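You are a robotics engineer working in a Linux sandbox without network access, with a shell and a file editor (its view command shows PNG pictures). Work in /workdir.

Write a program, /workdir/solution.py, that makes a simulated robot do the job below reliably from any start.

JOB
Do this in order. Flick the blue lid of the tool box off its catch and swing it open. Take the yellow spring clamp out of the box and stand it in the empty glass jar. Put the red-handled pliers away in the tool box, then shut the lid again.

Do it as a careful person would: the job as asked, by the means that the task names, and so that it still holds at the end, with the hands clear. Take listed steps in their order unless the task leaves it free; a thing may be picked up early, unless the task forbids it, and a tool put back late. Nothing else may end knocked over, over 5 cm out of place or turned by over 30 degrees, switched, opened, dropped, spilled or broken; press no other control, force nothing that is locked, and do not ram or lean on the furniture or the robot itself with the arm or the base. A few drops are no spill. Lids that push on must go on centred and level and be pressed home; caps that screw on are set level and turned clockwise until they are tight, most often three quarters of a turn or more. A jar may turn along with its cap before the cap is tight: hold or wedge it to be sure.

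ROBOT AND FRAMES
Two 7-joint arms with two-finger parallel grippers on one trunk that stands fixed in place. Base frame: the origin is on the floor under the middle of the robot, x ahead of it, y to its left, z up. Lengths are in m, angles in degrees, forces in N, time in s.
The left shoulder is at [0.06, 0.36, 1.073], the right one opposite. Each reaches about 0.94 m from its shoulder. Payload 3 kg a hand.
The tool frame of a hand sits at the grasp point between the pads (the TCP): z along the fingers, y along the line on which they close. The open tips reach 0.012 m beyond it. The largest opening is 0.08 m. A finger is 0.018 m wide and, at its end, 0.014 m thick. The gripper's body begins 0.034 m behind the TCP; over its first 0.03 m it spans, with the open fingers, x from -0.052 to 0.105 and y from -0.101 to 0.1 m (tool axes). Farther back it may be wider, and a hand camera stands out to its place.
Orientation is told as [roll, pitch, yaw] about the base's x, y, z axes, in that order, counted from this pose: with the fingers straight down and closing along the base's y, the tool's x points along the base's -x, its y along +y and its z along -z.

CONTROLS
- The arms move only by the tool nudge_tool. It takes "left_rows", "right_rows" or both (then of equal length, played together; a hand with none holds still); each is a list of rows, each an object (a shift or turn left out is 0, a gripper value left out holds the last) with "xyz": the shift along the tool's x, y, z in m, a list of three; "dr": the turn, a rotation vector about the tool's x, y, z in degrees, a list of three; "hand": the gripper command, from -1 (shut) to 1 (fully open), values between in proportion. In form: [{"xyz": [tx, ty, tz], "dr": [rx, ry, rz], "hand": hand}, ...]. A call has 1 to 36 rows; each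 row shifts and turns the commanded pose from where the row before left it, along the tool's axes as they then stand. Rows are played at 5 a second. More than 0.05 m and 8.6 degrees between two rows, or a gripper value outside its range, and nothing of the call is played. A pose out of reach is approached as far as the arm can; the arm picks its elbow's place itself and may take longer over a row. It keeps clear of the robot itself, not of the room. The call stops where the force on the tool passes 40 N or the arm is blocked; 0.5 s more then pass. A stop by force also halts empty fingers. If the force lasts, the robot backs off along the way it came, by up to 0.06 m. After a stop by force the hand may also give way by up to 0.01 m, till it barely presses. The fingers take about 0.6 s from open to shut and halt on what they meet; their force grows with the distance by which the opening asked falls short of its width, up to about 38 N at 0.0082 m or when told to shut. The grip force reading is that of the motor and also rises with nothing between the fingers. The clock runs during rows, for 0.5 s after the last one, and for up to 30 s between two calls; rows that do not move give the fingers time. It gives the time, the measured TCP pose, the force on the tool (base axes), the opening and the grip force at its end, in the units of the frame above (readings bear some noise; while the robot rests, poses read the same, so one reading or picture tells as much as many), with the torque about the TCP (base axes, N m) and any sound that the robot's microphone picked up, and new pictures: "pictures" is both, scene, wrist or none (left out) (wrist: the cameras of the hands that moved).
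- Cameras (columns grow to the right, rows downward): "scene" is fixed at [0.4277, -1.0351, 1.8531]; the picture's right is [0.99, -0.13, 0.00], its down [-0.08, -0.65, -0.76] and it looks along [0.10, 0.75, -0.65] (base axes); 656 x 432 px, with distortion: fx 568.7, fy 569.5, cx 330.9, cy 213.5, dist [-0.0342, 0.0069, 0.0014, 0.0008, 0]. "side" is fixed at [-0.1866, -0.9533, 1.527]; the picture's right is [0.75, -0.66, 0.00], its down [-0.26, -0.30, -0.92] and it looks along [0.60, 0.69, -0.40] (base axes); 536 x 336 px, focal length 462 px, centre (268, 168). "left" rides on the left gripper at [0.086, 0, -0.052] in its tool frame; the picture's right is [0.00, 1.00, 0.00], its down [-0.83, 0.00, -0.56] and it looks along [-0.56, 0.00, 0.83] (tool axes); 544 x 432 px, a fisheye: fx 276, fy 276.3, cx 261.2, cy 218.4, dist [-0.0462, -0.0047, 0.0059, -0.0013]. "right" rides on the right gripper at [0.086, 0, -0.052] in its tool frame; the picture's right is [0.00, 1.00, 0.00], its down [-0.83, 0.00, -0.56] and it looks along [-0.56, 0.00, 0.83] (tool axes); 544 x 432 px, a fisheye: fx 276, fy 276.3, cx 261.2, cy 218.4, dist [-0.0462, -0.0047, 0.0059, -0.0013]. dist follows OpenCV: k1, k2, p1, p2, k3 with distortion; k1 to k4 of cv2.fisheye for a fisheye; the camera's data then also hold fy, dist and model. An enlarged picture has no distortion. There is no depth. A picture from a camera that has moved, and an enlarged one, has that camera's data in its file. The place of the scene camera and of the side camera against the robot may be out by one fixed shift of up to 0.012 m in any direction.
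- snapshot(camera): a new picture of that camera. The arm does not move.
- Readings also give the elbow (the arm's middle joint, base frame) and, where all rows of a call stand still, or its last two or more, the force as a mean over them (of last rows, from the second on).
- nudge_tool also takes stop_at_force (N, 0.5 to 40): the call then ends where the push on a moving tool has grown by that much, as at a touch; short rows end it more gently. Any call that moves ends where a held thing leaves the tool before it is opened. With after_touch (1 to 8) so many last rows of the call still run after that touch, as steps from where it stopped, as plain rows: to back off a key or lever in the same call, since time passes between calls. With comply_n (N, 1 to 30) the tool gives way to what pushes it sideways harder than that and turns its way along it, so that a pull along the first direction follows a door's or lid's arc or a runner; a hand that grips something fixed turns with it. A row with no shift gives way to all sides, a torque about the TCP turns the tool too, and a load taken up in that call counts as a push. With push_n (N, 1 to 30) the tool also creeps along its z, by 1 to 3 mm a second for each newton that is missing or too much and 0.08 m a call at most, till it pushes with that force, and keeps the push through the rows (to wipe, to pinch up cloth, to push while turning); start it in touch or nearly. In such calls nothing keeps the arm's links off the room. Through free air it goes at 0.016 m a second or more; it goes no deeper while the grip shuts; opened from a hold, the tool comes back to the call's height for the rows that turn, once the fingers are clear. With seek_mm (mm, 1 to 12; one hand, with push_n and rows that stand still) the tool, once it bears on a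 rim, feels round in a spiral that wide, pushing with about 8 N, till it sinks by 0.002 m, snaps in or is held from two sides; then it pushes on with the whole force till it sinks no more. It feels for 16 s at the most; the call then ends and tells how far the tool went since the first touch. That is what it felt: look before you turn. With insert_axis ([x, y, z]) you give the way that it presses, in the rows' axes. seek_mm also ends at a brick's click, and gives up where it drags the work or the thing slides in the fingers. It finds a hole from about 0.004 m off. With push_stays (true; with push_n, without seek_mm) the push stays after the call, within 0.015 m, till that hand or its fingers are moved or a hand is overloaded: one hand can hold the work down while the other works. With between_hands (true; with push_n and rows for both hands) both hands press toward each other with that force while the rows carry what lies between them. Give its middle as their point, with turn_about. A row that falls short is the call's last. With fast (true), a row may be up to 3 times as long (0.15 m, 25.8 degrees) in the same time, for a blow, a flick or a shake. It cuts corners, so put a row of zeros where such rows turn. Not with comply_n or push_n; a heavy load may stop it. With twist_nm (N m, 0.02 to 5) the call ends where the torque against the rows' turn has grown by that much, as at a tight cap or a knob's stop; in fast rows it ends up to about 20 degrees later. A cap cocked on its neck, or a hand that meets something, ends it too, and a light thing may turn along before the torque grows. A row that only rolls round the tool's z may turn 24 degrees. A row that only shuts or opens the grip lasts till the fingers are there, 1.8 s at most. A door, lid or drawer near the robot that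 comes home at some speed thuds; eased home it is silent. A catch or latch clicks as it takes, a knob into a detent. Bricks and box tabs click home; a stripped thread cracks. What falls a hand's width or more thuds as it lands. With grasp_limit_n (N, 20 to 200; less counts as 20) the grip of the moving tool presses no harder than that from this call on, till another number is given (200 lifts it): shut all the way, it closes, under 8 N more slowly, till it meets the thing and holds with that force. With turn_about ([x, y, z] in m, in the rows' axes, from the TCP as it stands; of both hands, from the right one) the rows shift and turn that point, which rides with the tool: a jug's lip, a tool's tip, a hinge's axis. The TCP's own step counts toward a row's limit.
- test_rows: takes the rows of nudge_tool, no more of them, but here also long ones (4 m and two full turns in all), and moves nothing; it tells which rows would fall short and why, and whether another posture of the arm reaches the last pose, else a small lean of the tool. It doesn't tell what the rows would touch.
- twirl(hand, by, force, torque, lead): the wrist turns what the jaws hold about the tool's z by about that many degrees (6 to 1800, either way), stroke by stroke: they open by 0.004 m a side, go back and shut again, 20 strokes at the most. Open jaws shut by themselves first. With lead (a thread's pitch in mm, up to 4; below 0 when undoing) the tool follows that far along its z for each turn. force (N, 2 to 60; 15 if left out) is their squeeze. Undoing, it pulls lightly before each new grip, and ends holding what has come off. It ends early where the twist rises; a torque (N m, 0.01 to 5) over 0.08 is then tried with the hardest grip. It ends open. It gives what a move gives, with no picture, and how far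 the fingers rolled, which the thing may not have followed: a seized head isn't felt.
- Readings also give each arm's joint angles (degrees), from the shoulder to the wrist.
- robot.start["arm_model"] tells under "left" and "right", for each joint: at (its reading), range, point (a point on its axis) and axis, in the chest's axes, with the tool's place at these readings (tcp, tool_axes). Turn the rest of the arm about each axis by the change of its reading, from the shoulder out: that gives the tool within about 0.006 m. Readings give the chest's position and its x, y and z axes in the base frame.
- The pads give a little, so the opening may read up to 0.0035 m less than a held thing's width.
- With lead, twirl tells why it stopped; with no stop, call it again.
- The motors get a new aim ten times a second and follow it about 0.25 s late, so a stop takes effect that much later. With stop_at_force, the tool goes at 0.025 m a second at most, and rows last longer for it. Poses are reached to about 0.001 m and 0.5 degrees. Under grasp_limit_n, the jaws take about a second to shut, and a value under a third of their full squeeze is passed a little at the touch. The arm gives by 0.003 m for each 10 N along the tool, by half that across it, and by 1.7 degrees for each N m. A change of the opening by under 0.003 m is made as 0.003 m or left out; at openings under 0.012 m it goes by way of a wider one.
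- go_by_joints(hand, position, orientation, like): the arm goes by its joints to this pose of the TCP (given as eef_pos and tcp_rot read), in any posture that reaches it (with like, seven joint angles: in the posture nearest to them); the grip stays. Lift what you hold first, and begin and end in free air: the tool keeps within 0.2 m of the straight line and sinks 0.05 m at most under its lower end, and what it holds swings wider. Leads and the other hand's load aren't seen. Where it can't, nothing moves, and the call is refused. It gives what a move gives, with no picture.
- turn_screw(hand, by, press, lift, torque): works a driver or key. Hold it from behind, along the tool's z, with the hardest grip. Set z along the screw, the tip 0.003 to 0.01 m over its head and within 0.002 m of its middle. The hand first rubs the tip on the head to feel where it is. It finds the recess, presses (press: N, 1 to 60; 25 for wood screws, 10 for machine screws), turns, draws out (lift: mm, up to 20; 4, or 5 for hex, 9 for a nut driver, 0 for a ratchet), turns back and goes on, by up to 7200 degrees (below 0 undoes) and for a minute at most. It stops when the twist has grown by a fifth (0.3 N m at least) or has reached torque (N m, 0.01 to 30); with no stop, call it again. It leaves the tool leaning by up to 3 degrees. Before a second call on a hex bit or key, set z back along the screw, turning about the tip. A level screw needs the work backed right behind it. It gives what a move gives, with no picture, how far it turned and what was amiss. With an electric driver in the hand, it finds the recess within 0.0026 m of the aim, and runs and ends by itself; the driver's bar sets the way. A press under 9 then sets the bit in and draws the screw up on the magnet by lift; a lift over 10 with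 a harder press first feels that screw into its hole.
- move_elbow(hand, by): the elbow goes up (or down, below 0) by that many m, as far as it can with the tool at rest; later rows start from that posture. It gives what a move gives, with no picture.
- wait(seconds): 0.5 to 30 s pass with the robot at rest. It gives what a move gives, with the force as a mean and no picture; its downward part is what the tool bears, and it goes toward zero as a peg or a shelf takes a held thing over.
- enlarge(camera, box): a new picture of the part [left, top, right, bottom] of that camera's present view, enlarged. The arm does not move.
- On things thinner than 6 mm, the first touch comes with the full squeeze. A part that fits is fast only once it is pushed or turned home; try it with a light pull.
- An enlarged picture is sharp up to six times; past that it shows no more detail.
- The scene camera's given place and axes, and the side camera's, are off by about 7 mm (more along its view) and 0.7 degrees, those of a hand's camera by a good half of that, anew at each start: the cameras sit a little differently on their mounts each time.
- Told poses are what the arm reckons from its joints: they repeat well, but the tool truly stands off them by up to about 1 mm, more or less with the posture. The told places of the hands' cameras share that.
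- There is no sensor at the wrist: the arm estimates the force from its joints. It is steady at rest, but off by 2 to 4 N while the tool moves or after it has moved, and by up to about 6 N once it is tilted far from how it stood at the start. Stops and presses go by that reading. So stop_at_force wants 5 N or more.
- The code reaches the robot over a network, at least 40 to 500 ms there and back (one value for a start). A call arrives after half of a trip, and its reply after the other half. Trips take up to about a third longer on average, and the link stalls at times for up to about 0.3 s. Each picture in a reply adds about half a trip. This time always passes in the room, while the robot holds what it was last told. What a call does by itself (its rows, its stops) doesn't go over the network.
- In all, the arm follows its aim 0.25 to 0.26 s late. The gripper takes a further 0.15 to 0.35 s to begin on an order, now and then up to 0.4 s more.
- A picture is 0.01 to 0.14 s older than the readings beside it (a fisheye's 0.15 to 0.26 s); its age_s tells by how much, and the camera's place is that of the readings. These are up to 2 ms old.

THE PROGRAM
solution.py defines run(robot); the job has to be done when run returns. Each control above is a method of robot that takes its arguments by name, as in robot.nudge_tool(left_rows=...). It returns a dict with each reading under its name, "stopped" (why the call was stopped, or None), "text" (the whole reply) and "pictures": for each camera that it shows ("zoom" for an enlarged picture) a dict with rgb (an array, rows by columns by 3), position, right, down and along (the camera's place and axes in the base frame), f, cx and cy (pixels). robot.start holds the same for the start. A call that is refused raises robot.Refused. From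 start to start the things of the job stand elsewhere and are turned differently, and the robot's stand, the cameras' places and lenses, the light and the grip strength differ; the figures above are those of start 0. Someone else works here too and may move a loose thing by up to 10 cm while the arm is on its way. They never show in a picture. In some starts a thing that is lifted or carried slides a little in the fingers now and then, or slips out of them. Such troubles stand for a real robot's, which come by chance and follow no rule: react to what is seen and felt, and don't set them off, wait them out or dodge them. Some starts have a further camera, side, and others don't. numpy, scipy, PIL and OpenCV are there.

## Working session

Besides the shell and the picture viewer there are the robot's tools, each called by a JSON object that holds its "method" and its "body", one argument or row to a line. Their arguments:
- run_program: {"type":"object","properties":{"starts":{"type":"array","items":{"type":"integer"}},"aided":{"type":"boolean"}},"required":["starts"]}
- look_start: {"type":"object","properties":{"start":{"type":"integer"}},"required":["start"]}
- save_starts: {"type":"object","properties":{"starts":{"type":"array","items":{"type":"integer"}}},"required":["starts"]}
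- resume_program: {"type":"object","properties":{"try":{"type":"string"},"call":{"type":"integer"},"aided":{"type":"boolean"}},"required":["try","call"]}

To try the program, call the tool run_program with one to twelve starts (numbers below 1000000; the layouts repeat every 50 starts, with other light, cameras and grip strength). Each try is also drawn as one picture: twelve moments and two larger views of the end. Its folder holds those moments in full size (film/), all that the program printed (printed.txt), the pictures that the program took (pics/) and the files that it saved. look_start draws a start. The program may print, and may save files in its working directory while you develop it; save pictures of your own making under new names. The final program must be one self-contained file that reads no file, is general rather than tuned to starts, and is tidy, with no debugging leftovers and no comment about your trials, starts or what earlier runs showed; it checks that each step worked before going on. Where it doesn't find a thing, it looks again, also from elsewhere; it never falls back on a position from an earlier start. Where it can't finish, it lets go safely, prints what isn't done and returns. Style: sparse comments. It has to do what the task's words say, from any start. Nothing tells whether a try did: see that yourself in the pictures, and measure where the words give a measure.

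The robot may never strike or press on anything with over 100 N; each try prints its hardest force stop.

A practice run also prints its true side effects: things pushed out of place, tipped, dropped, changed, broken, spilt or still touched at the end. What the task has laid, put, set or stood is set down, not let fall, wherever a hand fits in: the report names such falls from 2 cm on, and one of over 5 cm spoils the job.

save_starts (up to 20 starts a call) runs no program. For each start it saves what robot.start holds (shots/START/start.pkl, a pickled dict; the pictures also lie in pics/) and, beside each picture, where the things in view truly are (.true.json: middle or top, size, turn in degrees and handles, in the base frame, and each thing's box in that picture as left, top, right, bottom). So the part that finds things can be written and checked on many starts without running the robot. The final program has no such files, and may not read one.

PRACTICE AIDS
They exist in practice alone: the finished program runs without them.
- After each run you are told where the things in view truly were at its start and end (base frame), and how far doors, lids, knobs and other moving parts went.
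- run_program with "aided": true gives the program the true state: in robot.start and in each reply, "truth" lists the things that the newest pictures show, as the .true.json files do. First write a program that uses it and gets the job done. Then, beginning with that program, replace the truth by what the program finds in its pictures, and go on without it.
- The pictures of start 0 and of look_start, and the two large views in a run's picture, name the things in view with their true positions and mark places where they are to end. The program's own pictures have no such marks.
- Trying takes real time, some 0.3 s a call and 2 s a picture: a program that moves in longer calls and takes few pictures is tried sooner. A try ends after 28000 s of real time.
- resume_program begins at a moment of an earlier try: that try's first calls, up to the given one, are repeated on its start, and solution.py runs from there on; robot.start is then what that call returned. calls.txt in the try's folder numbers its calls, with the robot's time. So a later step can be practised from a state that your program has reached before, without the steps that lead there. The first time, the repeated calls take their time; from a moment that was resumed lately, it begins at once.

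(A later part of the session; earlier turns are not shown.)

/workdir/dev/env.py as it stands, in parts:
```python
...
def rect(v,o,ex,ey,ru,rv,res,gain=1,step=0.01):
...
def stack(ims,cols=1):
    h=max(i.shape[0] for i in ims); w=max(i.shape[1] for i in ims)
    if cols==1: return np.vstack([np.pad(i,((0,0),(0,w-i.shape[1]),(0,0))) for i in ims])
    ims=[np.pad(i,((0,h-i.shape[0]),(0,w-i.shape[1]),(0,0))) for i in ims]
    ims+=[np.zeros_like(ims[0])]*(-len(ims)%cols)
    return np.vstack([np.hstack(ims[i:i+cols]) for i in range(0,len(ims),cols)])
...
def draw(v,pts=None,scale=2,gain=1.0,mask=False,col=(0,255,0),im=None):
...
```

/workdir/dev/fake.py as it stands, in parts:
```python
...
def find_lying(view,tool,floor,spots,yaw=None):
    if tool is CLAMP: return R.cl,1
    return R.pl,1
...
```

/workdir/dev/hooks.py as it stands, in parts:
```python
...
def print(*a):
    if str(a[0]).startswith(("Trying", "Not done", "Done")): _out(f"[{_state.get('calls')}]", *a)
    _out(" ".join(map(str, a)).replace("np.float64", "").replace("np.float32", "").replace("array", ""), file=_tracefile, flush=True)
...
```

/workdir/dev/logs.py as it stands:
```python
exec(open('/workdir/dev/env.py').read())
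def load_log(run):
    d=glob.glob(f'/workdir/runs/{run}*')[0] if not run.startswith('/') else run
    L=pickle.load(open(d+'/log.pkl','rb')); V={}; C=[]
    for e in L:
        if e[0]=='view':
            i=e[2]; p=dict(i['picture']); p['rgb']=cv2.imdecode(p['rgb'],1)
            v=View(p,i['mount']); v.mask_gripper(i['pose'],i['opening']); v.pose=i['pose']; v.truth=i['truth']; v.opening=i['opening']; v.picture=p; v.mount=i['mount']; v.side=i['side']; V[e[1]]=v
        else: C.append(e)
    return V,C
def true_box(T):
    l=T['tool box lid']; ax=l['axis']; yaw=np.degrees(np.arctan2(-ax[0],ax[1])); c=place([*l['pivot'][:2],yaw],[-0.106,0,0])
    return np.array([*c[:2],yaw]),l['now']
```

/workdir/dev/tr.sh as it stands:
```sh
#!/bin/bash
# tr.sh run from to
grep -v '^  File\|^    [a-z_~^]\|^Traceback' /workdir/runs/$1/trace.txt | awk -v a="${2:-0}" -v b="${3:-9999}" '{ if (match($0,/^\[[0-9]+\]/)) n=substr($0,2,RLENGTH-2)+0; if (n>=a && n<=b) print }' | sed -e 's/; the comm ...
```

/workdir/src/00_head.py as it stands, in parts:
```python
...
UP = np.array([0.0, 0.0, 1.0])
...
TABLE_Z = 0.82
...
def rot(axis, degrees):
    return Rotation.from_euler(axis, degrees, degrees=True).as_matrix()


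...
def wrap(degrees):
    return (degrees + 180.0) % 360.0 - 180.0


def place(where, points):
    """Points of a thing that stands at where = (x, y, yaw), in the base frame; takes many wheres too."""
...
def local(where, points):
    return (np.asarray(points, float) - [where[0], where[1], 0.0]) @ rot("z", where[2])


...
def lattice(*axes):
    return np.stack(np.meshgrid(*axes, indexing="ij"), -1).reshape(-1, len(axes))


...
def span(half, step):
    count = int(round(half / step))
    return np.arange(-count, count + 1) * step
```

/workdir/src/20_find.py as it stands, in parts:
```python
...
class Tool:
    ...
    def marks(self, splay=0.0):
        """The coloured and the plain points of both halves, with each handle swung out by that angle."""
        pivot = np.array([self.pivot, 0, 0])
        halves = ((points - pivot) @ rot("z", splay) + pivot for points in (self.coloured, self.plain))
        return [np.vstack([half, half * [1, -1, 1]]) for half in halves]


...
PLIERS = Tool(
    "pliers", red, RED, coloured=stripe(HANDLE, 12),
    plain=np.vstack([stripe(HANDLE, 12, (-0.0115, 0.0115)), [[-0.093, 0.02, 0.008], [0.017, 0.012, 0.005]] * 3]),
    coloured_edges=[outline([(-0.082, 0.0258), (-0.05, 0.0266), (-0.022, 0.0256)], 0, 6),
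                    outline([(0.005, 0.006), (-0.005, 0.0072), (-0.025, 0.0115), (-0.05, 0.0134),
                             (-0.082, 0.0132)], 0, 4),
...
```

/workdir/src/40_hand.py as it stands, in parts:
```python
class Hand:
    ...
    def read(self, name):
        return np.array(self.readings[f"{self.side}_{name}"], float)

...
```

```bash
cd /workdir; W=175 dev/tr.sh 042_start93 66 103 | grep -v "travel\|go_by"; echo; W=175 dev/tr.sh 042_start95 56 101 | grep -v "travel\|go_by"
```

```text
[66] nudge right t=132.4 [0.1173, -0.8004, 0.9585] [-0.3, -51.4, -30.0] F [-1.2, -2.3, 1.1] op 0.08 0.0 q [-16, -75, -99, 155, -68, 24, -29]
[67] nudge right t=133.9 [0.0701, -0.7741, 0.967] [-0.4, -51.4, -30.0] F [0.0, -1.7, 0.1] op 0.08 0.0 q [-29, -79, -96, 159, -61, 32, -40]
[68] look right 
 > standing_match 15 [] 0.6419862
[69] nudge right t=136.7 [0.07, -0.7747, 1.0869] [-0.3, -51.3, -30.1] F [-1.0, -1.1, -0.6] op 0.08 0.1 q [-30, -84, -74, 156, -47, 45, -34]
== stow_pliers
== locate
[74] look right 
 > find_lying 16 ['pliers'] (([ 0.8667, -0.0543, 184.75 ]), (0.95286185))
== hover
[75] nudge right t=151.8 [0.801, -0.0594, 0.9601] [0.0, -28.1, 4.8] F [-1.5, -1.5, -1.1] op 0.08 0.0 q [20, 40, 4, 84, -21, 30, 33]
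[76] look right 
 > find_lying 17 ['pliers'] (([ 0.864 , -0.0543, 184.375 ]), (0.8563624))
[77] nudge right t=153.7 [0.8647, -0.0538, 0.8868] [0.2, -28.1, 4.2] F [0.1, -0.7, 0.3] op 0.08 0.0 q [19, 61, 4, 59, -19, 34, 29]
[78] look right 
 > find_lying 18 ['pliers'] (([ 0.872 , -0.0287, 170.625 ]), (0.5657816))
[79] nudge right t=155.6 [0.8013, -0.0595, 0.9602] [0.0, -28.1, 4.9] F [-0.4, -1.1, -1.0] op 0.08 0.0 q [20, 40, 3, 84, -21, 30, 33]
[80] nudge right t=156.9 [0.7989, -0.0595, 0.9601] [-0.1, -28.1, 4.4] F [-0.1, -0.5, -0.4] op 0.08 0.1 q [20, 40, 3, 85, -21, 30, 34]
[81] look right 
 > find_lying 19 ['pliers'] (([ 0.8974, 0.0178, 157.375 ]), (0.61023796))
== draw_aside
== hover
[82] nudge right t=162.9 [0.7959, -0.077, 1.0044] [0.1, -12.1, 34.9] F [0.5, -0.9, -1.7] op 0.08 0.0 q [8, 44, 19, 69, -11, 58, -9]
[83] nudge right t=165.0 [0.7959, -0.0767, 1.0046] [0.0, -12.1, 34.7] F [0.8, -0.6, -1.4] op 0.0 17.9 q [8, 43, 18, 69, -11, 58, -9]
[84] look right 
 > find_lying 20 ['pliers'] (([ 0.9054, 0.0187, 154.25 ]), (0.7273716))
[87] look right 
 > find_lying 21 ['pliers'] (([ 0.2816, -0.8726, 72.375 ]), (0.83378285))
Trying to put the pliers in the box: no arm can get there without touching something.
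== stow_pliers
== locate
[88] nudge right t=181.8 [0.1037, -0.7689, 1.1192] [0.2, 0.0, -45.1] F [0.2, -0.8, -0.8] op 0.0 17.3 q [-36, -36, -41, 137, -23, 73, -19]
[89] look right 
 > find_lying 22 ['pliers'] (([ 0.2164, -0.4377, 255.625 ]), (0.28955624))
[90] nudge right t=184.4 [0.2029, -0.6703, 1.1196] [0.1, -0.1, -45.1] F [0.4, 0.0, -1.0] op 0.0 17.3 q [-33, -44, -26, 147, -19, 75, -3]
[91] look right 
 > find_lying 23 ['pliers'] (([ 0.283 , -0.3633, 246.25 ]), (0.36016017))
[92] nudge right t=187.7 [0.2883, -0.5872, 1.1197] [0.1, -0.1, -45.1] F [0.9, 0.2, -1.1] op 0.0 16.8 q [-27, -45, -14, 150, -10, 74, 10]
[93] look right 
 > find_lying 24 ['pliers'] (([ 0.3394, -0.3032, 241.125 ]), (0.43576762))
[94] nudge right t=190.5 [0.5047, -0.4345, 1.0604] [-0.3, 0.2, -44.8] F [-1.3, -0.9, -0.8] op 0.0 17.7 q [-14, -16, 4, 137, 1, 59, 34]
[95] look right 
 > fit_box 25 [] (([ 0.5088, -0.4375, -44.6593]), (104.97558686085068), (0.7922077922077922))
 > find_lying 25 ['pliers'] (None, 0.0)
 > find_lying 25 ['pliers'] (([ 0.5232, -0.1421, 95.625 ]), (0.25471264))
[96] nudge right t=194.5 [0.6151, -0.1786, 1.1205] [0.1, -0.1, -45.4] F [0.2, -0.3, -0.9] op 0.0 17.1 q [-1, 5, 20, 106, -2, 70, 65]
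[97] look right 
 > find_lying 26 ['pliers'] (([ 0.9061, 0.0194, 155. ]), (0.7719962))
== hover
== draw_aside
== hover
[102] look right 
 > find_lying 27 ['pliers'] (([ 0.2736, -0.8883, 72. ]), (0.82572985))
Trying to put the pliers in the box: no arm can get there without touching something.
== stow_pliers
== locate
[103] nudge right t=214.0 [0.1031, -0.7705, 1.1188] [0.2, 0.2, -45.5] F [0.5, -1.4, -0.2] op 0.0 17.0 q [-13, -52, -55, 134, -40, 84, -3]

[56] look right 
 > standing_match 14 [] 0.6214858
[57] nudge right t=107.0 [0.5661, -0.5089, 1.0872] [-1.1, -52.2, 15.9] F [-0.9, -0.1, 1.1] op 0.0799 0.1 q [10, -17, -26, 144, 75, 18, -99]
== stow_pliers
== locate
[58] nudge right t=111.0 [0.3392, -0.399, 1.2002] [-0.2, 0.4, 44.5] F [-0.1, 0.5, -0.5] op 0.0799 0.1 q [-15, -51, 5, 142, 3, 88, -56]
[59] nudge left t=113.3 [0.6177, 0.3807, 1.1203] [-0.1, -0.1, 0.4] F [-1.9, -0.8, 1.0] op 0.0799 0.0 q [5, 0, -7, 111, 0, 69, -2]
[60] look left 
 > find_lying 15 ['pliers'] (([ 0.6084, 0.2452, 189.375 ]), (0.83799505))
== hover
== draw_aside
== hover
[61] nudge left t=120.2 [0.615, 0.2659, 1.0081] [-0.1, -0.1, -79.8] F [-3.1, 1.3, 4.0] op 0.0799 0.0 q [10, 6, 0, 120, 0, 54, -70]
[62] nudge left t=122.0 [0.6152, 0.2658, 1.0083] [-0.1, -0.1, -79.6] F [-3.4, 1.0, 3.9] op 0.0 18.4 q [10, 6, 0, 120, 0, 54, -70]
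[63] look left 
 > find_lying 16 ['pliers'] (([ 0.6108, 0.2472, 189.75 ]), (0.91091514))
[64] nudge left t=123.5 [0.6177, 0.2683, 0.9588] [-0.1, -0.1, -79.6] F [-1.8, -1.0, 5.1] op 0.0 18.1 q [9, 11, 0, 122, 0, 47, -70]
[65] look left 
 > find_lying 17 ['pliers'] (([ 0.6114, 0.2473, 189.375 ]), (0.8786696))
[66] nudge left t=125.8 [0.6183, 0.2684, 0.8638] [-0.1, -0.1, -79.6] F [-1.8, -0.7, 2.4] op 0.0 18.5 q [9, 21, 0, 124, 0, 35, -70]
[67] nudge left t=127.7 [0.6181, 0.2688, 0.848] [-0.1, -0.1, -79.6] F [-1.2, -0.3, 4.5] op 0.0 18.3 q [9, 23, 0, 124, 0, 33, -70] stopped in row 6 (left hand): the force on th
[68] nudge left t=131.4 [0.6374, 0.3715, 0.8402] [-0.1, -0.2, -79.6] F [-1.8, -2.8, 2.6] op 0.0 17.8 q [0, 25, -1, 121, 1, 33, -82]
[69] nudge left t=133.1 [0.6374, 0.3716, 0.9797] [-0.1, -0.1, -79.6] F [-1.1, -0.3, 0.4] op 0.0 18.1 q [-1, 11, -1, 119, 0, 50, -81]
== locate
[70] nudge left t=136.8 [0.6173, 0.2583, 1.1195] [0.4, -0.4, 0.1] F [-1.2, 0.9, 0.9] op 0.0 18.0 q [9, 1, 2, 110, -1, 69, 11]
[71] nudge left t=137.7 [0.6182, 0.2608, 1.1192] [-0.1, 0.1, 0.5] F [-1.3, -0.7, 2.8] op 0.0 18.2 q [9, 2, 1, 109, 0, 69, 10]
[72] look left 
 > find_lying 18 ['pliers'] (([ 0.6087, 0.2443, 189. ]), (0.94242334))
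== hover
== draw_aside
== hover
[73] nudge left t=144.4 [0.6156, 0.2649, 1.0078] [-0.4, 0.0, -79.8] F [-1.6, 0.5, 4.2] op 0.0 19.2 q [6, 7, 4, 120, 0, 54, -70]
[74] look left 
 > find_lying 19 ['pliers'] (([ 0.6108, 0.2472, 190.125 ]), (0.9115387))
[75] nudge left t=145.9 [0.6163, 0.2679, 0.9574] [-0.5, 0.0, -78.8] F [-0.4, -0.6, 3.6] op 0.0 18.5 q [6, 11, 4, 122, -1, 47, -69]
[76] look left 
 > find_lying 20 ['pliers'] (([ 0.6109, 0.2476, 189.375 ]), (0.8853052))
[77] nudge left t=148.2 [0.6174, 0.2679, 0.8625] [-0.1, 0.0, -79.3] F [-2.5, -0.9, 1.7] op 0.0 18.5 q [6, 21, 3, 124, -2, 35, -68]
[78] nudge left t=150.1 [0.617, 0.2679, 0.8484] [-0.1, 0.0, -79.3] F [-1.6, -0.9, 2.7] op 0.0 18.3 q [6, 23, 3, 124, -2, 33, -68] stopped in row 6 (left hand): the force on th
[79] nudge left t=153.7 [0.6364, 0.374, 0.8372] [-0.1, -0.1, -79.3] F [-1.2, -1.9, 3.0] op 0.0 18.2 q [-3, 26, 2, 121, -1, 33, -80]
[80] nudge left t=155.4 [0.6358, 0.3743, 0.977] [-0.1, 0.0, -79.2] F [-0.1, 0.3, 2.6] op 0.0 18.1 q [-4, 11, 2, 119, -1, 50, -80]
== locate
[81] nudge left t=159.2 [0.6189, 0.2594, 1.1204] [0.2, -0.2, 0.4] F [-1.4, 0.1, 1.1] op 0.0 19.0 q [6, 2, 5, 109, 0, 69, 11]
[82] look left 
 > find_lying 21 ['pliers'] (([ 0.6072, 0.2447, 188.25 ]), (0.9496369))
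== hover
== draw_aside
== hover
[83] nudge left t=165.9 [0.6144, 0.2651, 1.0081] [0.1, 0.0, -79.9] F [-2.5, -0.8, 3.0] op 0.0 18.1 q [3, 6, 6, 120, -1, 53, -70]
[84] look left 
 > find_lying 22 ['pliers'] (([ 0.6109, 0.2476, 189.75 ]), (0.899415))
[85] nudge left t=167.3 [0.6173, 0.2679, 0.959] [0.1, 0.0, -78.0] F [-1.0, -0.8, 3.9] op 0.0 18.4 q [3, 11, 6, 122, -2, 47, -67]
[86] look left 
 > find_lying 23 ['pliers'] (([ 0.6104, 0.2479, 189.375 ]), (0.87448096))
[87] nudge left t=169.7 [0.6173, 0.2672, 0.8636] [0.0, 0.1, -78.5] F [-0.1, 0.4, 2.4] op 0.0 18.0 q [4, 21, 6, 124, -4, 35, -66]
[88] nudge left t=171.6 [0.6173, 0.2678, 0.8485] [0.0, 0.1, -78.5] F [-0.9, -0.8, 1.7] op 0.0 18.0 q [4, 23, 6, 124, -4, 33, -66] stopped in row 6 (left hand): the force on th
[89] nudge left t=175.3 [0.6353, 0.3745, 0.8369] [0.0, 0.1, -78.5] F [-1.8, -3.3, 3.5] op 0.0 18.5 q [-5, 26, 4, 122, -3, 33, -78]
[90] nudge left t=177.0 [0.6352, 0.3751, 0.9763] [0.0, 0.1, -78.5] F [0.4, -1.4, 2.7] op 0.0 18.3 q [-6, 11, 5, 119, -1, 50, -79]
== locate
[91] nudge left t=180.7 [0.619, 0.2616, 1.1199] [-0.1, -0.1, 0.4] F [0.1, -1.5, 1.7] op 0.0 18.6 q [3, 2, 7, 109, 0, 69, 10]
[92] look left 
 > find_lying 24 ['pliers'] (([ 0.6072, 0.2447, 188.625 ]), (0.9467813))
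== hover
== draw_aside
== hover
[93] nudge left t=187.3 [0.6146, 0.2652, 1.0082] [-0.3, -0.4, -79.8] F [-0.8, 0.0, 4.2] op 0.0 18.3 q [1, 6, 9, 120, -1, 54, -70]
[94] look left 
 > find_lying 25 ['pliers'] (([ 0.6103, 0.2487, 189.375 ]), (0.9378414))
[95] nudge left t=188.7 [0.6168, 0.27, 0.9585] [-0.2, -0.4, -79.2] F [-3.0, 0.1, 3.5] op 0.0 18.3 q [1, 11, 8, 122, -2, 47, -69]
[96] look left 
 > find_lying 26 ['pliers'] (([ 0.6109, 0.2482, 189.375 ]), (0.87321055))
[97] nudge left t=191.1 [0.6181, 0.2685, 0.8626] [-0.3, -0.4, -79.2] F [-0.8, 0.0, 4.7] op 0.0 18.3 q [2, 21, 8, 124, -4, 35, -67]
[98] nudge left t=193.1 [0.6178, 0.2685, 0.848] [-0.3, -0.4, -79.2] F [-1.0, -0.1, 4.7] op 0.0 17.7 q [2, 23, 7, 124, -4, 33, -67] stopped in row 7 (left hand): the force on t
[99] nudge left t=196.8 [0.6366, 0.375, 0.842] [0.3, 0.0, -78.7] F [-4.3, -1.0, 1.3] op 0.0 18.5 q [-7, 25, 5, 122, -4, 33, -77]
[100] nudge left t=198.4 [0.6357, 0.375, 0.9822] [0.3, 0.0, -78.7] F [-1.6, -0.1, 1.1] op 0.0 18.4 q [-8, 10, 6, 119, -2, 50, -79]
Trying to put the pliers in the box: no hand fits round the pliers.
== stow_pliers
== locate
[101] nudge left t=203.2 [0.619, 0.2593, 1.1199] [0.4, 0.1, 0.5] F [-1.6, 1.4, 1.8] op 0.0 18.3 q [2, 2, 8, 109, -1, 69, 11]
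```

View /workdir/runs/042_start93/film.png

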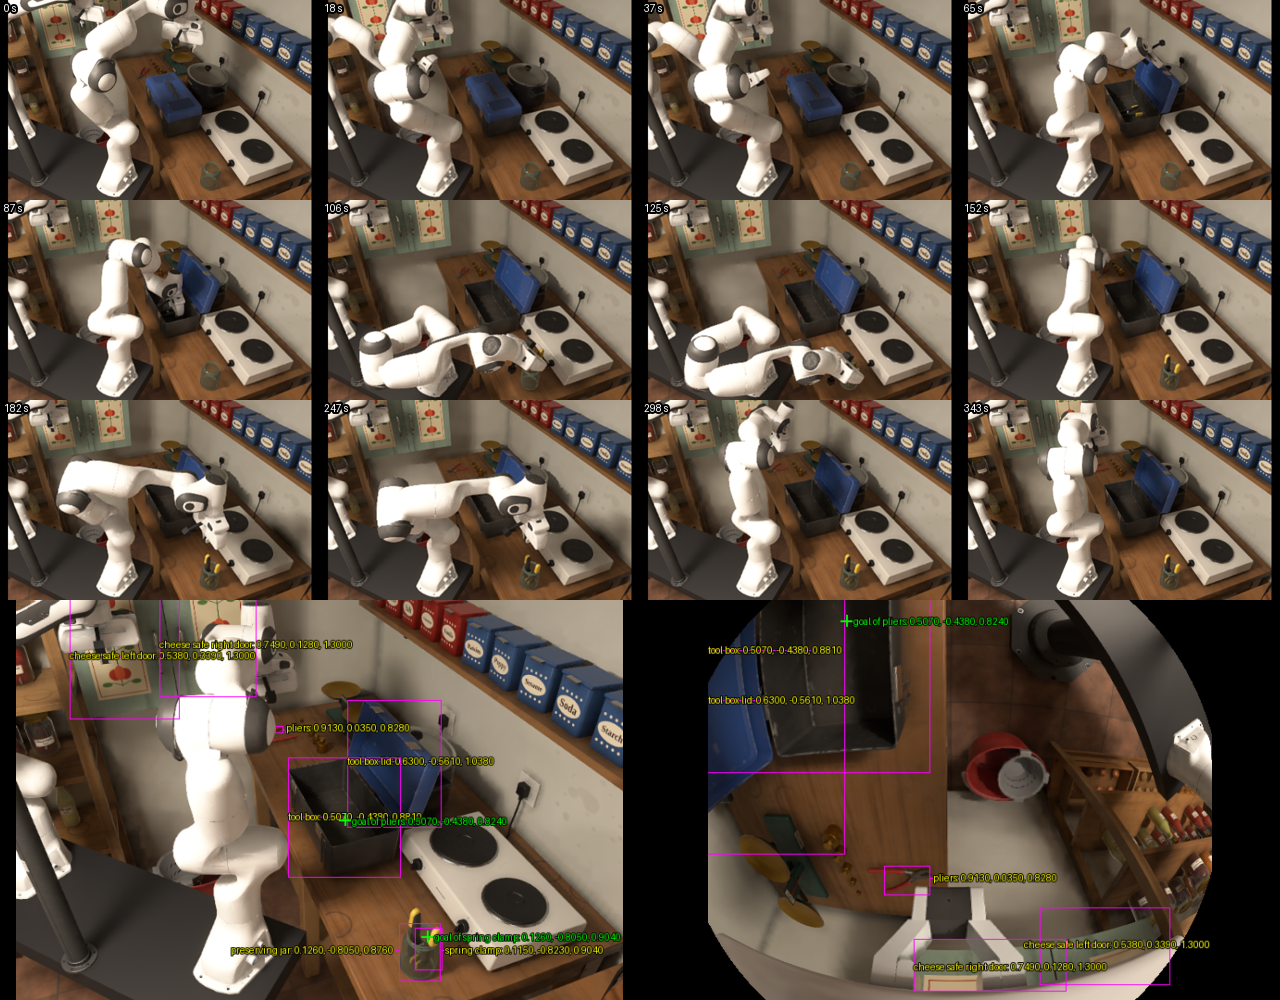

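```bash
cd /workdir; cat > dev/drags.py <<'E'
exec(open('/workdir/dev/env.py').read())
import re
num=lambda s:[float(x) for x in re.findall(r'-?\d+\.?\d*(?:e-?\d+)?',s)]
for run in sys.argv[1:]:
    L=open(f'/workdir/runs/{run}/trace.txt').read().split('\n')
    for i,l in enumerate(L):
        if l!='== draw_aside': continue
        j=next(k for k in range(i+1,len(L)) if L[k].startswith(('== locate','Trying','== stow')))
        seen=[k for k in range(i,j) if 'find_lying' in L[k]]
        if not seen: continue
        f=lambda l:num(l.split('((')[1])
        w=np.array(f(L[seen[-1]])[:3]); mv=[L[k] for k in range(seen[-1],j) if 'nudge' in L[k]]
        if len(mv)<4: print(run,'no drag'); continue
        P=[num(m.split('t=')[1]) for m in mv]; a,b=P[1],P[-2]
        nxt=next((f(L[k]) for k in range(j,len(L)) if 'find_lying' in L[k] and '((' in L[k] and f(L[k])[3]>0.5),None)
        print(run[-7:],mv[1].split()[0],'press',local(w,a[1:4]).round(3),'rot',np.round(a[4:7]),'to',local(w,b[1:4]).round(3),'moved',nxt and local(w,[*nxt[:2],0])[:2].round(3),nxt and round(wrap(nxt[2]-w[2])),nxt and round(nxt[3],2))
E
python dev/drags.py 042_start52 042_start62 042_start69 042_start95 042_start68 $(cd runs; ls -d 03[0-8]_*) 2>&1 | head -50; W=170 dev/tr.sh 042_start93 85 87
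cat > /tmp/a.py <<'E'
exec(open('/workdir/dev/logs.py').read())
V,C=load_log('042_start93'); ims=[]
for e in C:
    if e[0]=='find_lying' and e[1] in (18,19,21,26):
        v=V[e[1]]; where,m=e[3]; col,pl=PLIERS.marks(0); z=TABLE_Z+0.01
        ims.append(draw(v,place(where,col+z*UP),scale=1,mask=True))
cv2.imwrite('/tmp/a.png',stack(ims,2))
E
python /tmp/a.py
```

```text
start52 [75] press [ 0.043 -0.     0.838] rot [ -0.   0. -80.] to [ 0.035 -0.079  0.832] moved [-0.059 -0.016] -39 0.94
start62 [66] press [-0.011 -0.018  0.838] rot [  0.   0. -81.] to [-0.01 -0.11  0.97] moved [-0.068 -0.005] -59 0.9
start69 [71] press [-0.01   0.019  0.848] rot [ -0.   0. -81.] to [-0.033  0.1    0.835] moved [-0.001 -0.001] 0 0.96
start69 [81] press [-0.01   0.019  0.848] rot [ -0.   0. -61.] to [-0.034  0.099  0.838] moved [-0.    -0.002] 1 0.96
start69 [91] press [-0.009  0.02   0.848] rot [ -0.   0. -60.] to [-0.035  0.101  0.833] moved [-0.001 -0.   ] 0 0.96
start69 [101] press [-0.009  0.019  0.848] rot [  0.   0. -60.] to [-0.034  0.1    0.836] moved [-0.001 -0.   ] 1 0.96
start69 [111] press [-0.009  0.018  0.848] rot [  0.  -0. -61.] to [-0.033  0.099  0.836] moved [-0.001 -0.001] 1 0.93
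start69 [121] press [-0.009  0.019  0.848] rot [  0.   0. -60.] to [-0.033  0.1    0.837] moved [-0.001 -0.   ] 0 0.95
start69 [131] press [-0.01   0.019  0.848] rot [ -0.   0. -61.] to [-0.033  0.101  0.836] moved [-0.001 -0.   ] -1 0.96
start69 [144] press [-0.01   0.019  0.848] rot [ -0.   0. -80.] to [-0.034  0.099  0.836] moved [-0.002  0.002] 2 0.96
start69 [154] press [-0.01   0.018  0.848] rot [  0.   0. -61.] to [-0.03   0.098  0.837] moved [-0.  0.] 1 0.96
start69 [164] press [-0.009  0.019  0.848] rot [ -0.   0. -60.] to [-0.032  0.097  0.836] moved [-0.001 -0.001] 1 0.96
start69 [174] press [0.044 0.    0.844] rot [ -0.   0. -81.] to [0.022 0.079 0.981] moved [-0.006  0.041] 51 0.98
start95 [67] press [-0.01  -0.02   0.848] rot [ -0.  -0. -80.] to [-0.046 -0.118  0.84 ] moved [0.003 0.003] 0 0.94
start95 [78] press [-0.009 -0.019  0.848] rot [ -0.   0. -79.] to [-0.046 -0.121  0.837] moved [0.004 0.002] -1 0.95
start95 [88] press [-0.01  -0.019  0.848] rot [  0.   0. -78.] to [-0.045 -0.121  0.837] moved [0.004 0.003] -1 0.95
start95 [98] press [-0.01  -0.019  0.848] rot [ -0.  -0. -79.] to [-0.046 -0.121  0.842] moved [0.002 0.003] -1 0.95
start95 [108] press [-0.009 -0.02   0.848] rot [ -0.   0. -79.] to [-0.044 -0.121  0.84 ] moved [0.003 0.003] 0 0.94
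start95 [118] press [0.07  0.    0.844] rot [ -0. -12. -41.] to [ 0.033 -0.1    0.841] moved [-0.001  0.002] -24 0.94
start95 [128] press [ 0.07  -0.001  0.843] rot [ -0.   0. -59.] to [ 0.081 -0.105  0.839] moved [ 0.012 -0.014] -22 0.93
_start2 [64] press [-0.046  0.001  0.836] rot [   0.   -0. -101.] to [-0.047 -0.089  0.836] moved [-0.001 -0.058] 19 0.95
030_start45 no drag
032_start12 no drag
start19 [90] press [-0.044 -0.     0.836] rot [  0.   0. -90.] to [-0.045  0.089  0.837] moved [-0.002  0.061] -18 0.87
start12 [12] press [ 0.043 -0.     0.844] rot [ -0.  -0. -80.] to [ 0.155 -0.04   0.843] moved [ 0.102 -0.03 ] -7 0.89
[85] go_by right t=170.6 [0.798, -0.0407, 0.983] [2.0, -24.4, 34.1] F [-0.1, -0.6, -1.0] op 0.0 17.0 q [15, 41, 10, 80, 2, 36, -14]
[86] go_by right t=171.9 [0.7897, -0.0162, 0.9782] [0.1, -36.2, 34.5] F [-0.3, -1.2, -1.3] op 0.0 17.4 q [24, 39, 2, 89, 15, 17, -22]
 travel right [ 24. 39. 2. 89. 16. 17. -23.] True
[87] look right 
 > find_lying 21 ['pliers'] (([ 0.2816, -0.8726, 72.375 ]), (0.83378285))
Trying to put the pliers in the box: no arm can get there without touching something.
== stow_pliers
== locate
```

View /tmp/a.png

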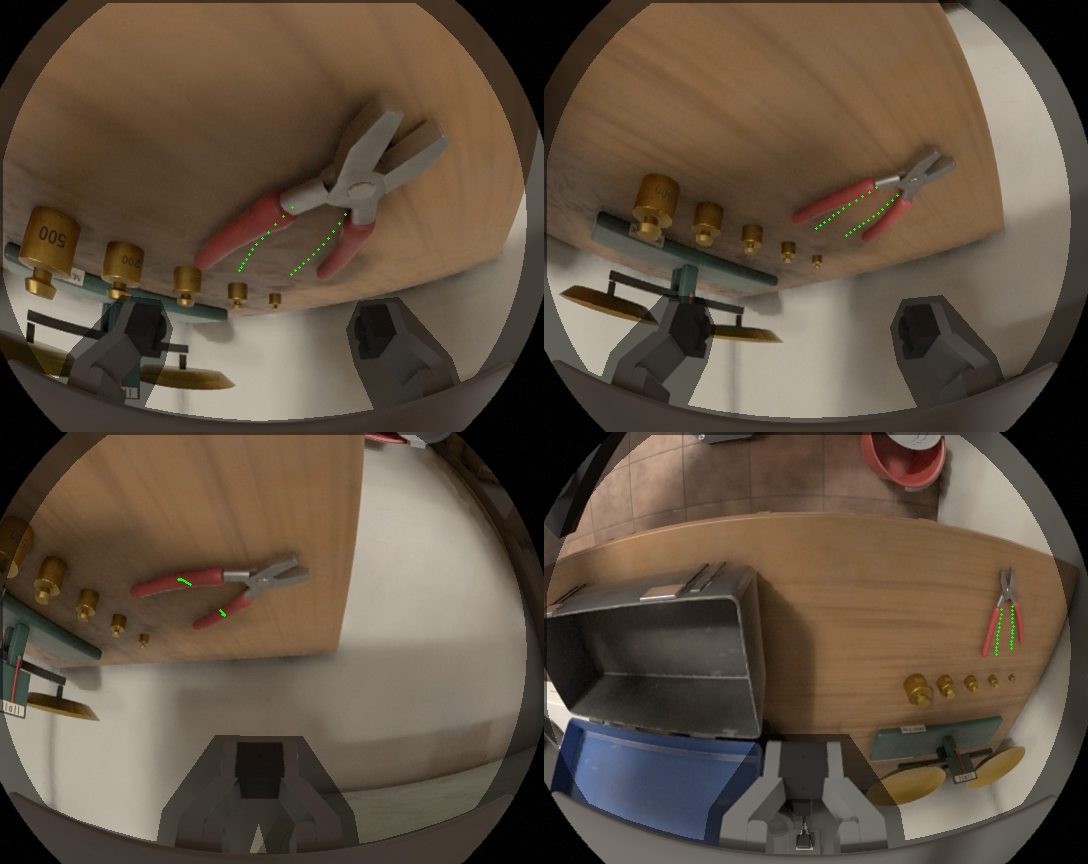

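```bash
cd /workdir; cat > /tmp/a.py <<'E'
exec(open('/workdir/dev/logs.py').read())
V,C=load_log('042_start93'); ims=[]
w0=np.array([0.905,0.019,155.])
spots=w0[:2]+lattice(span(0.12,0.004),span(0.12,0.004))
for t in (19,20,21,26):
    v=V[t]; z=TABLE_Z+0.0096
    out=[]
    for sp in (9,12,15,18,21,24):
        PLIERS.splays=(sp,); w,m=find_lying(v,PLIERS,TABLE_Z,spots); out.append((sp,w,m))
    sp,w,m=max(out,key=lambda o:o[2]); print(t,[(o[0],round(float(o[2]),2)) for o in out],w)
    R=rot('z',w0[2]); im=rect(v,[*w0[:2],z],R[:,0],R[:,1],(-0.12,0.11),(0.08,-0.08),0.0005,step=0.02)
    for p in local(w0,place(w,PLIERS.marks(sp)[0])): cv2.circle(im,(int((p[0]+0.12)/0.0005),int((0.08-p[1])/0.0005)),2,(0,255,0),-1)
    ims.append(im)
cv2.imwrite('/tmp/a.png',stack(ims,2))
E
python /tmp/a.py
```

```text
19 [(9, 0.45), (12, 0.61), (15, 0.6), (18, 0.45), (21, 0.36), (24, 0.28)] [  0.8971   0.018  157.375 ]
20 [(9, 0.5), (12, 0.71), (15, 0.73), (18, 0.53), (21, 0.42), (24, 0.32)] [  0.9045   0.0186 154.625 ]
21 [(9, 0.47), (12, 0.64), (15, 0.6), (18, 0.45), (21, 0.36), (24, 0.28)] [  0.8974   0.0176 157.75  ]
26 [(9, 0.54), (12, 0.75), (15, 0.77), (18, 0.55), (21, 0.43), (24, 0.33)] [  0.9057   0.0191 155.375 ]
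```

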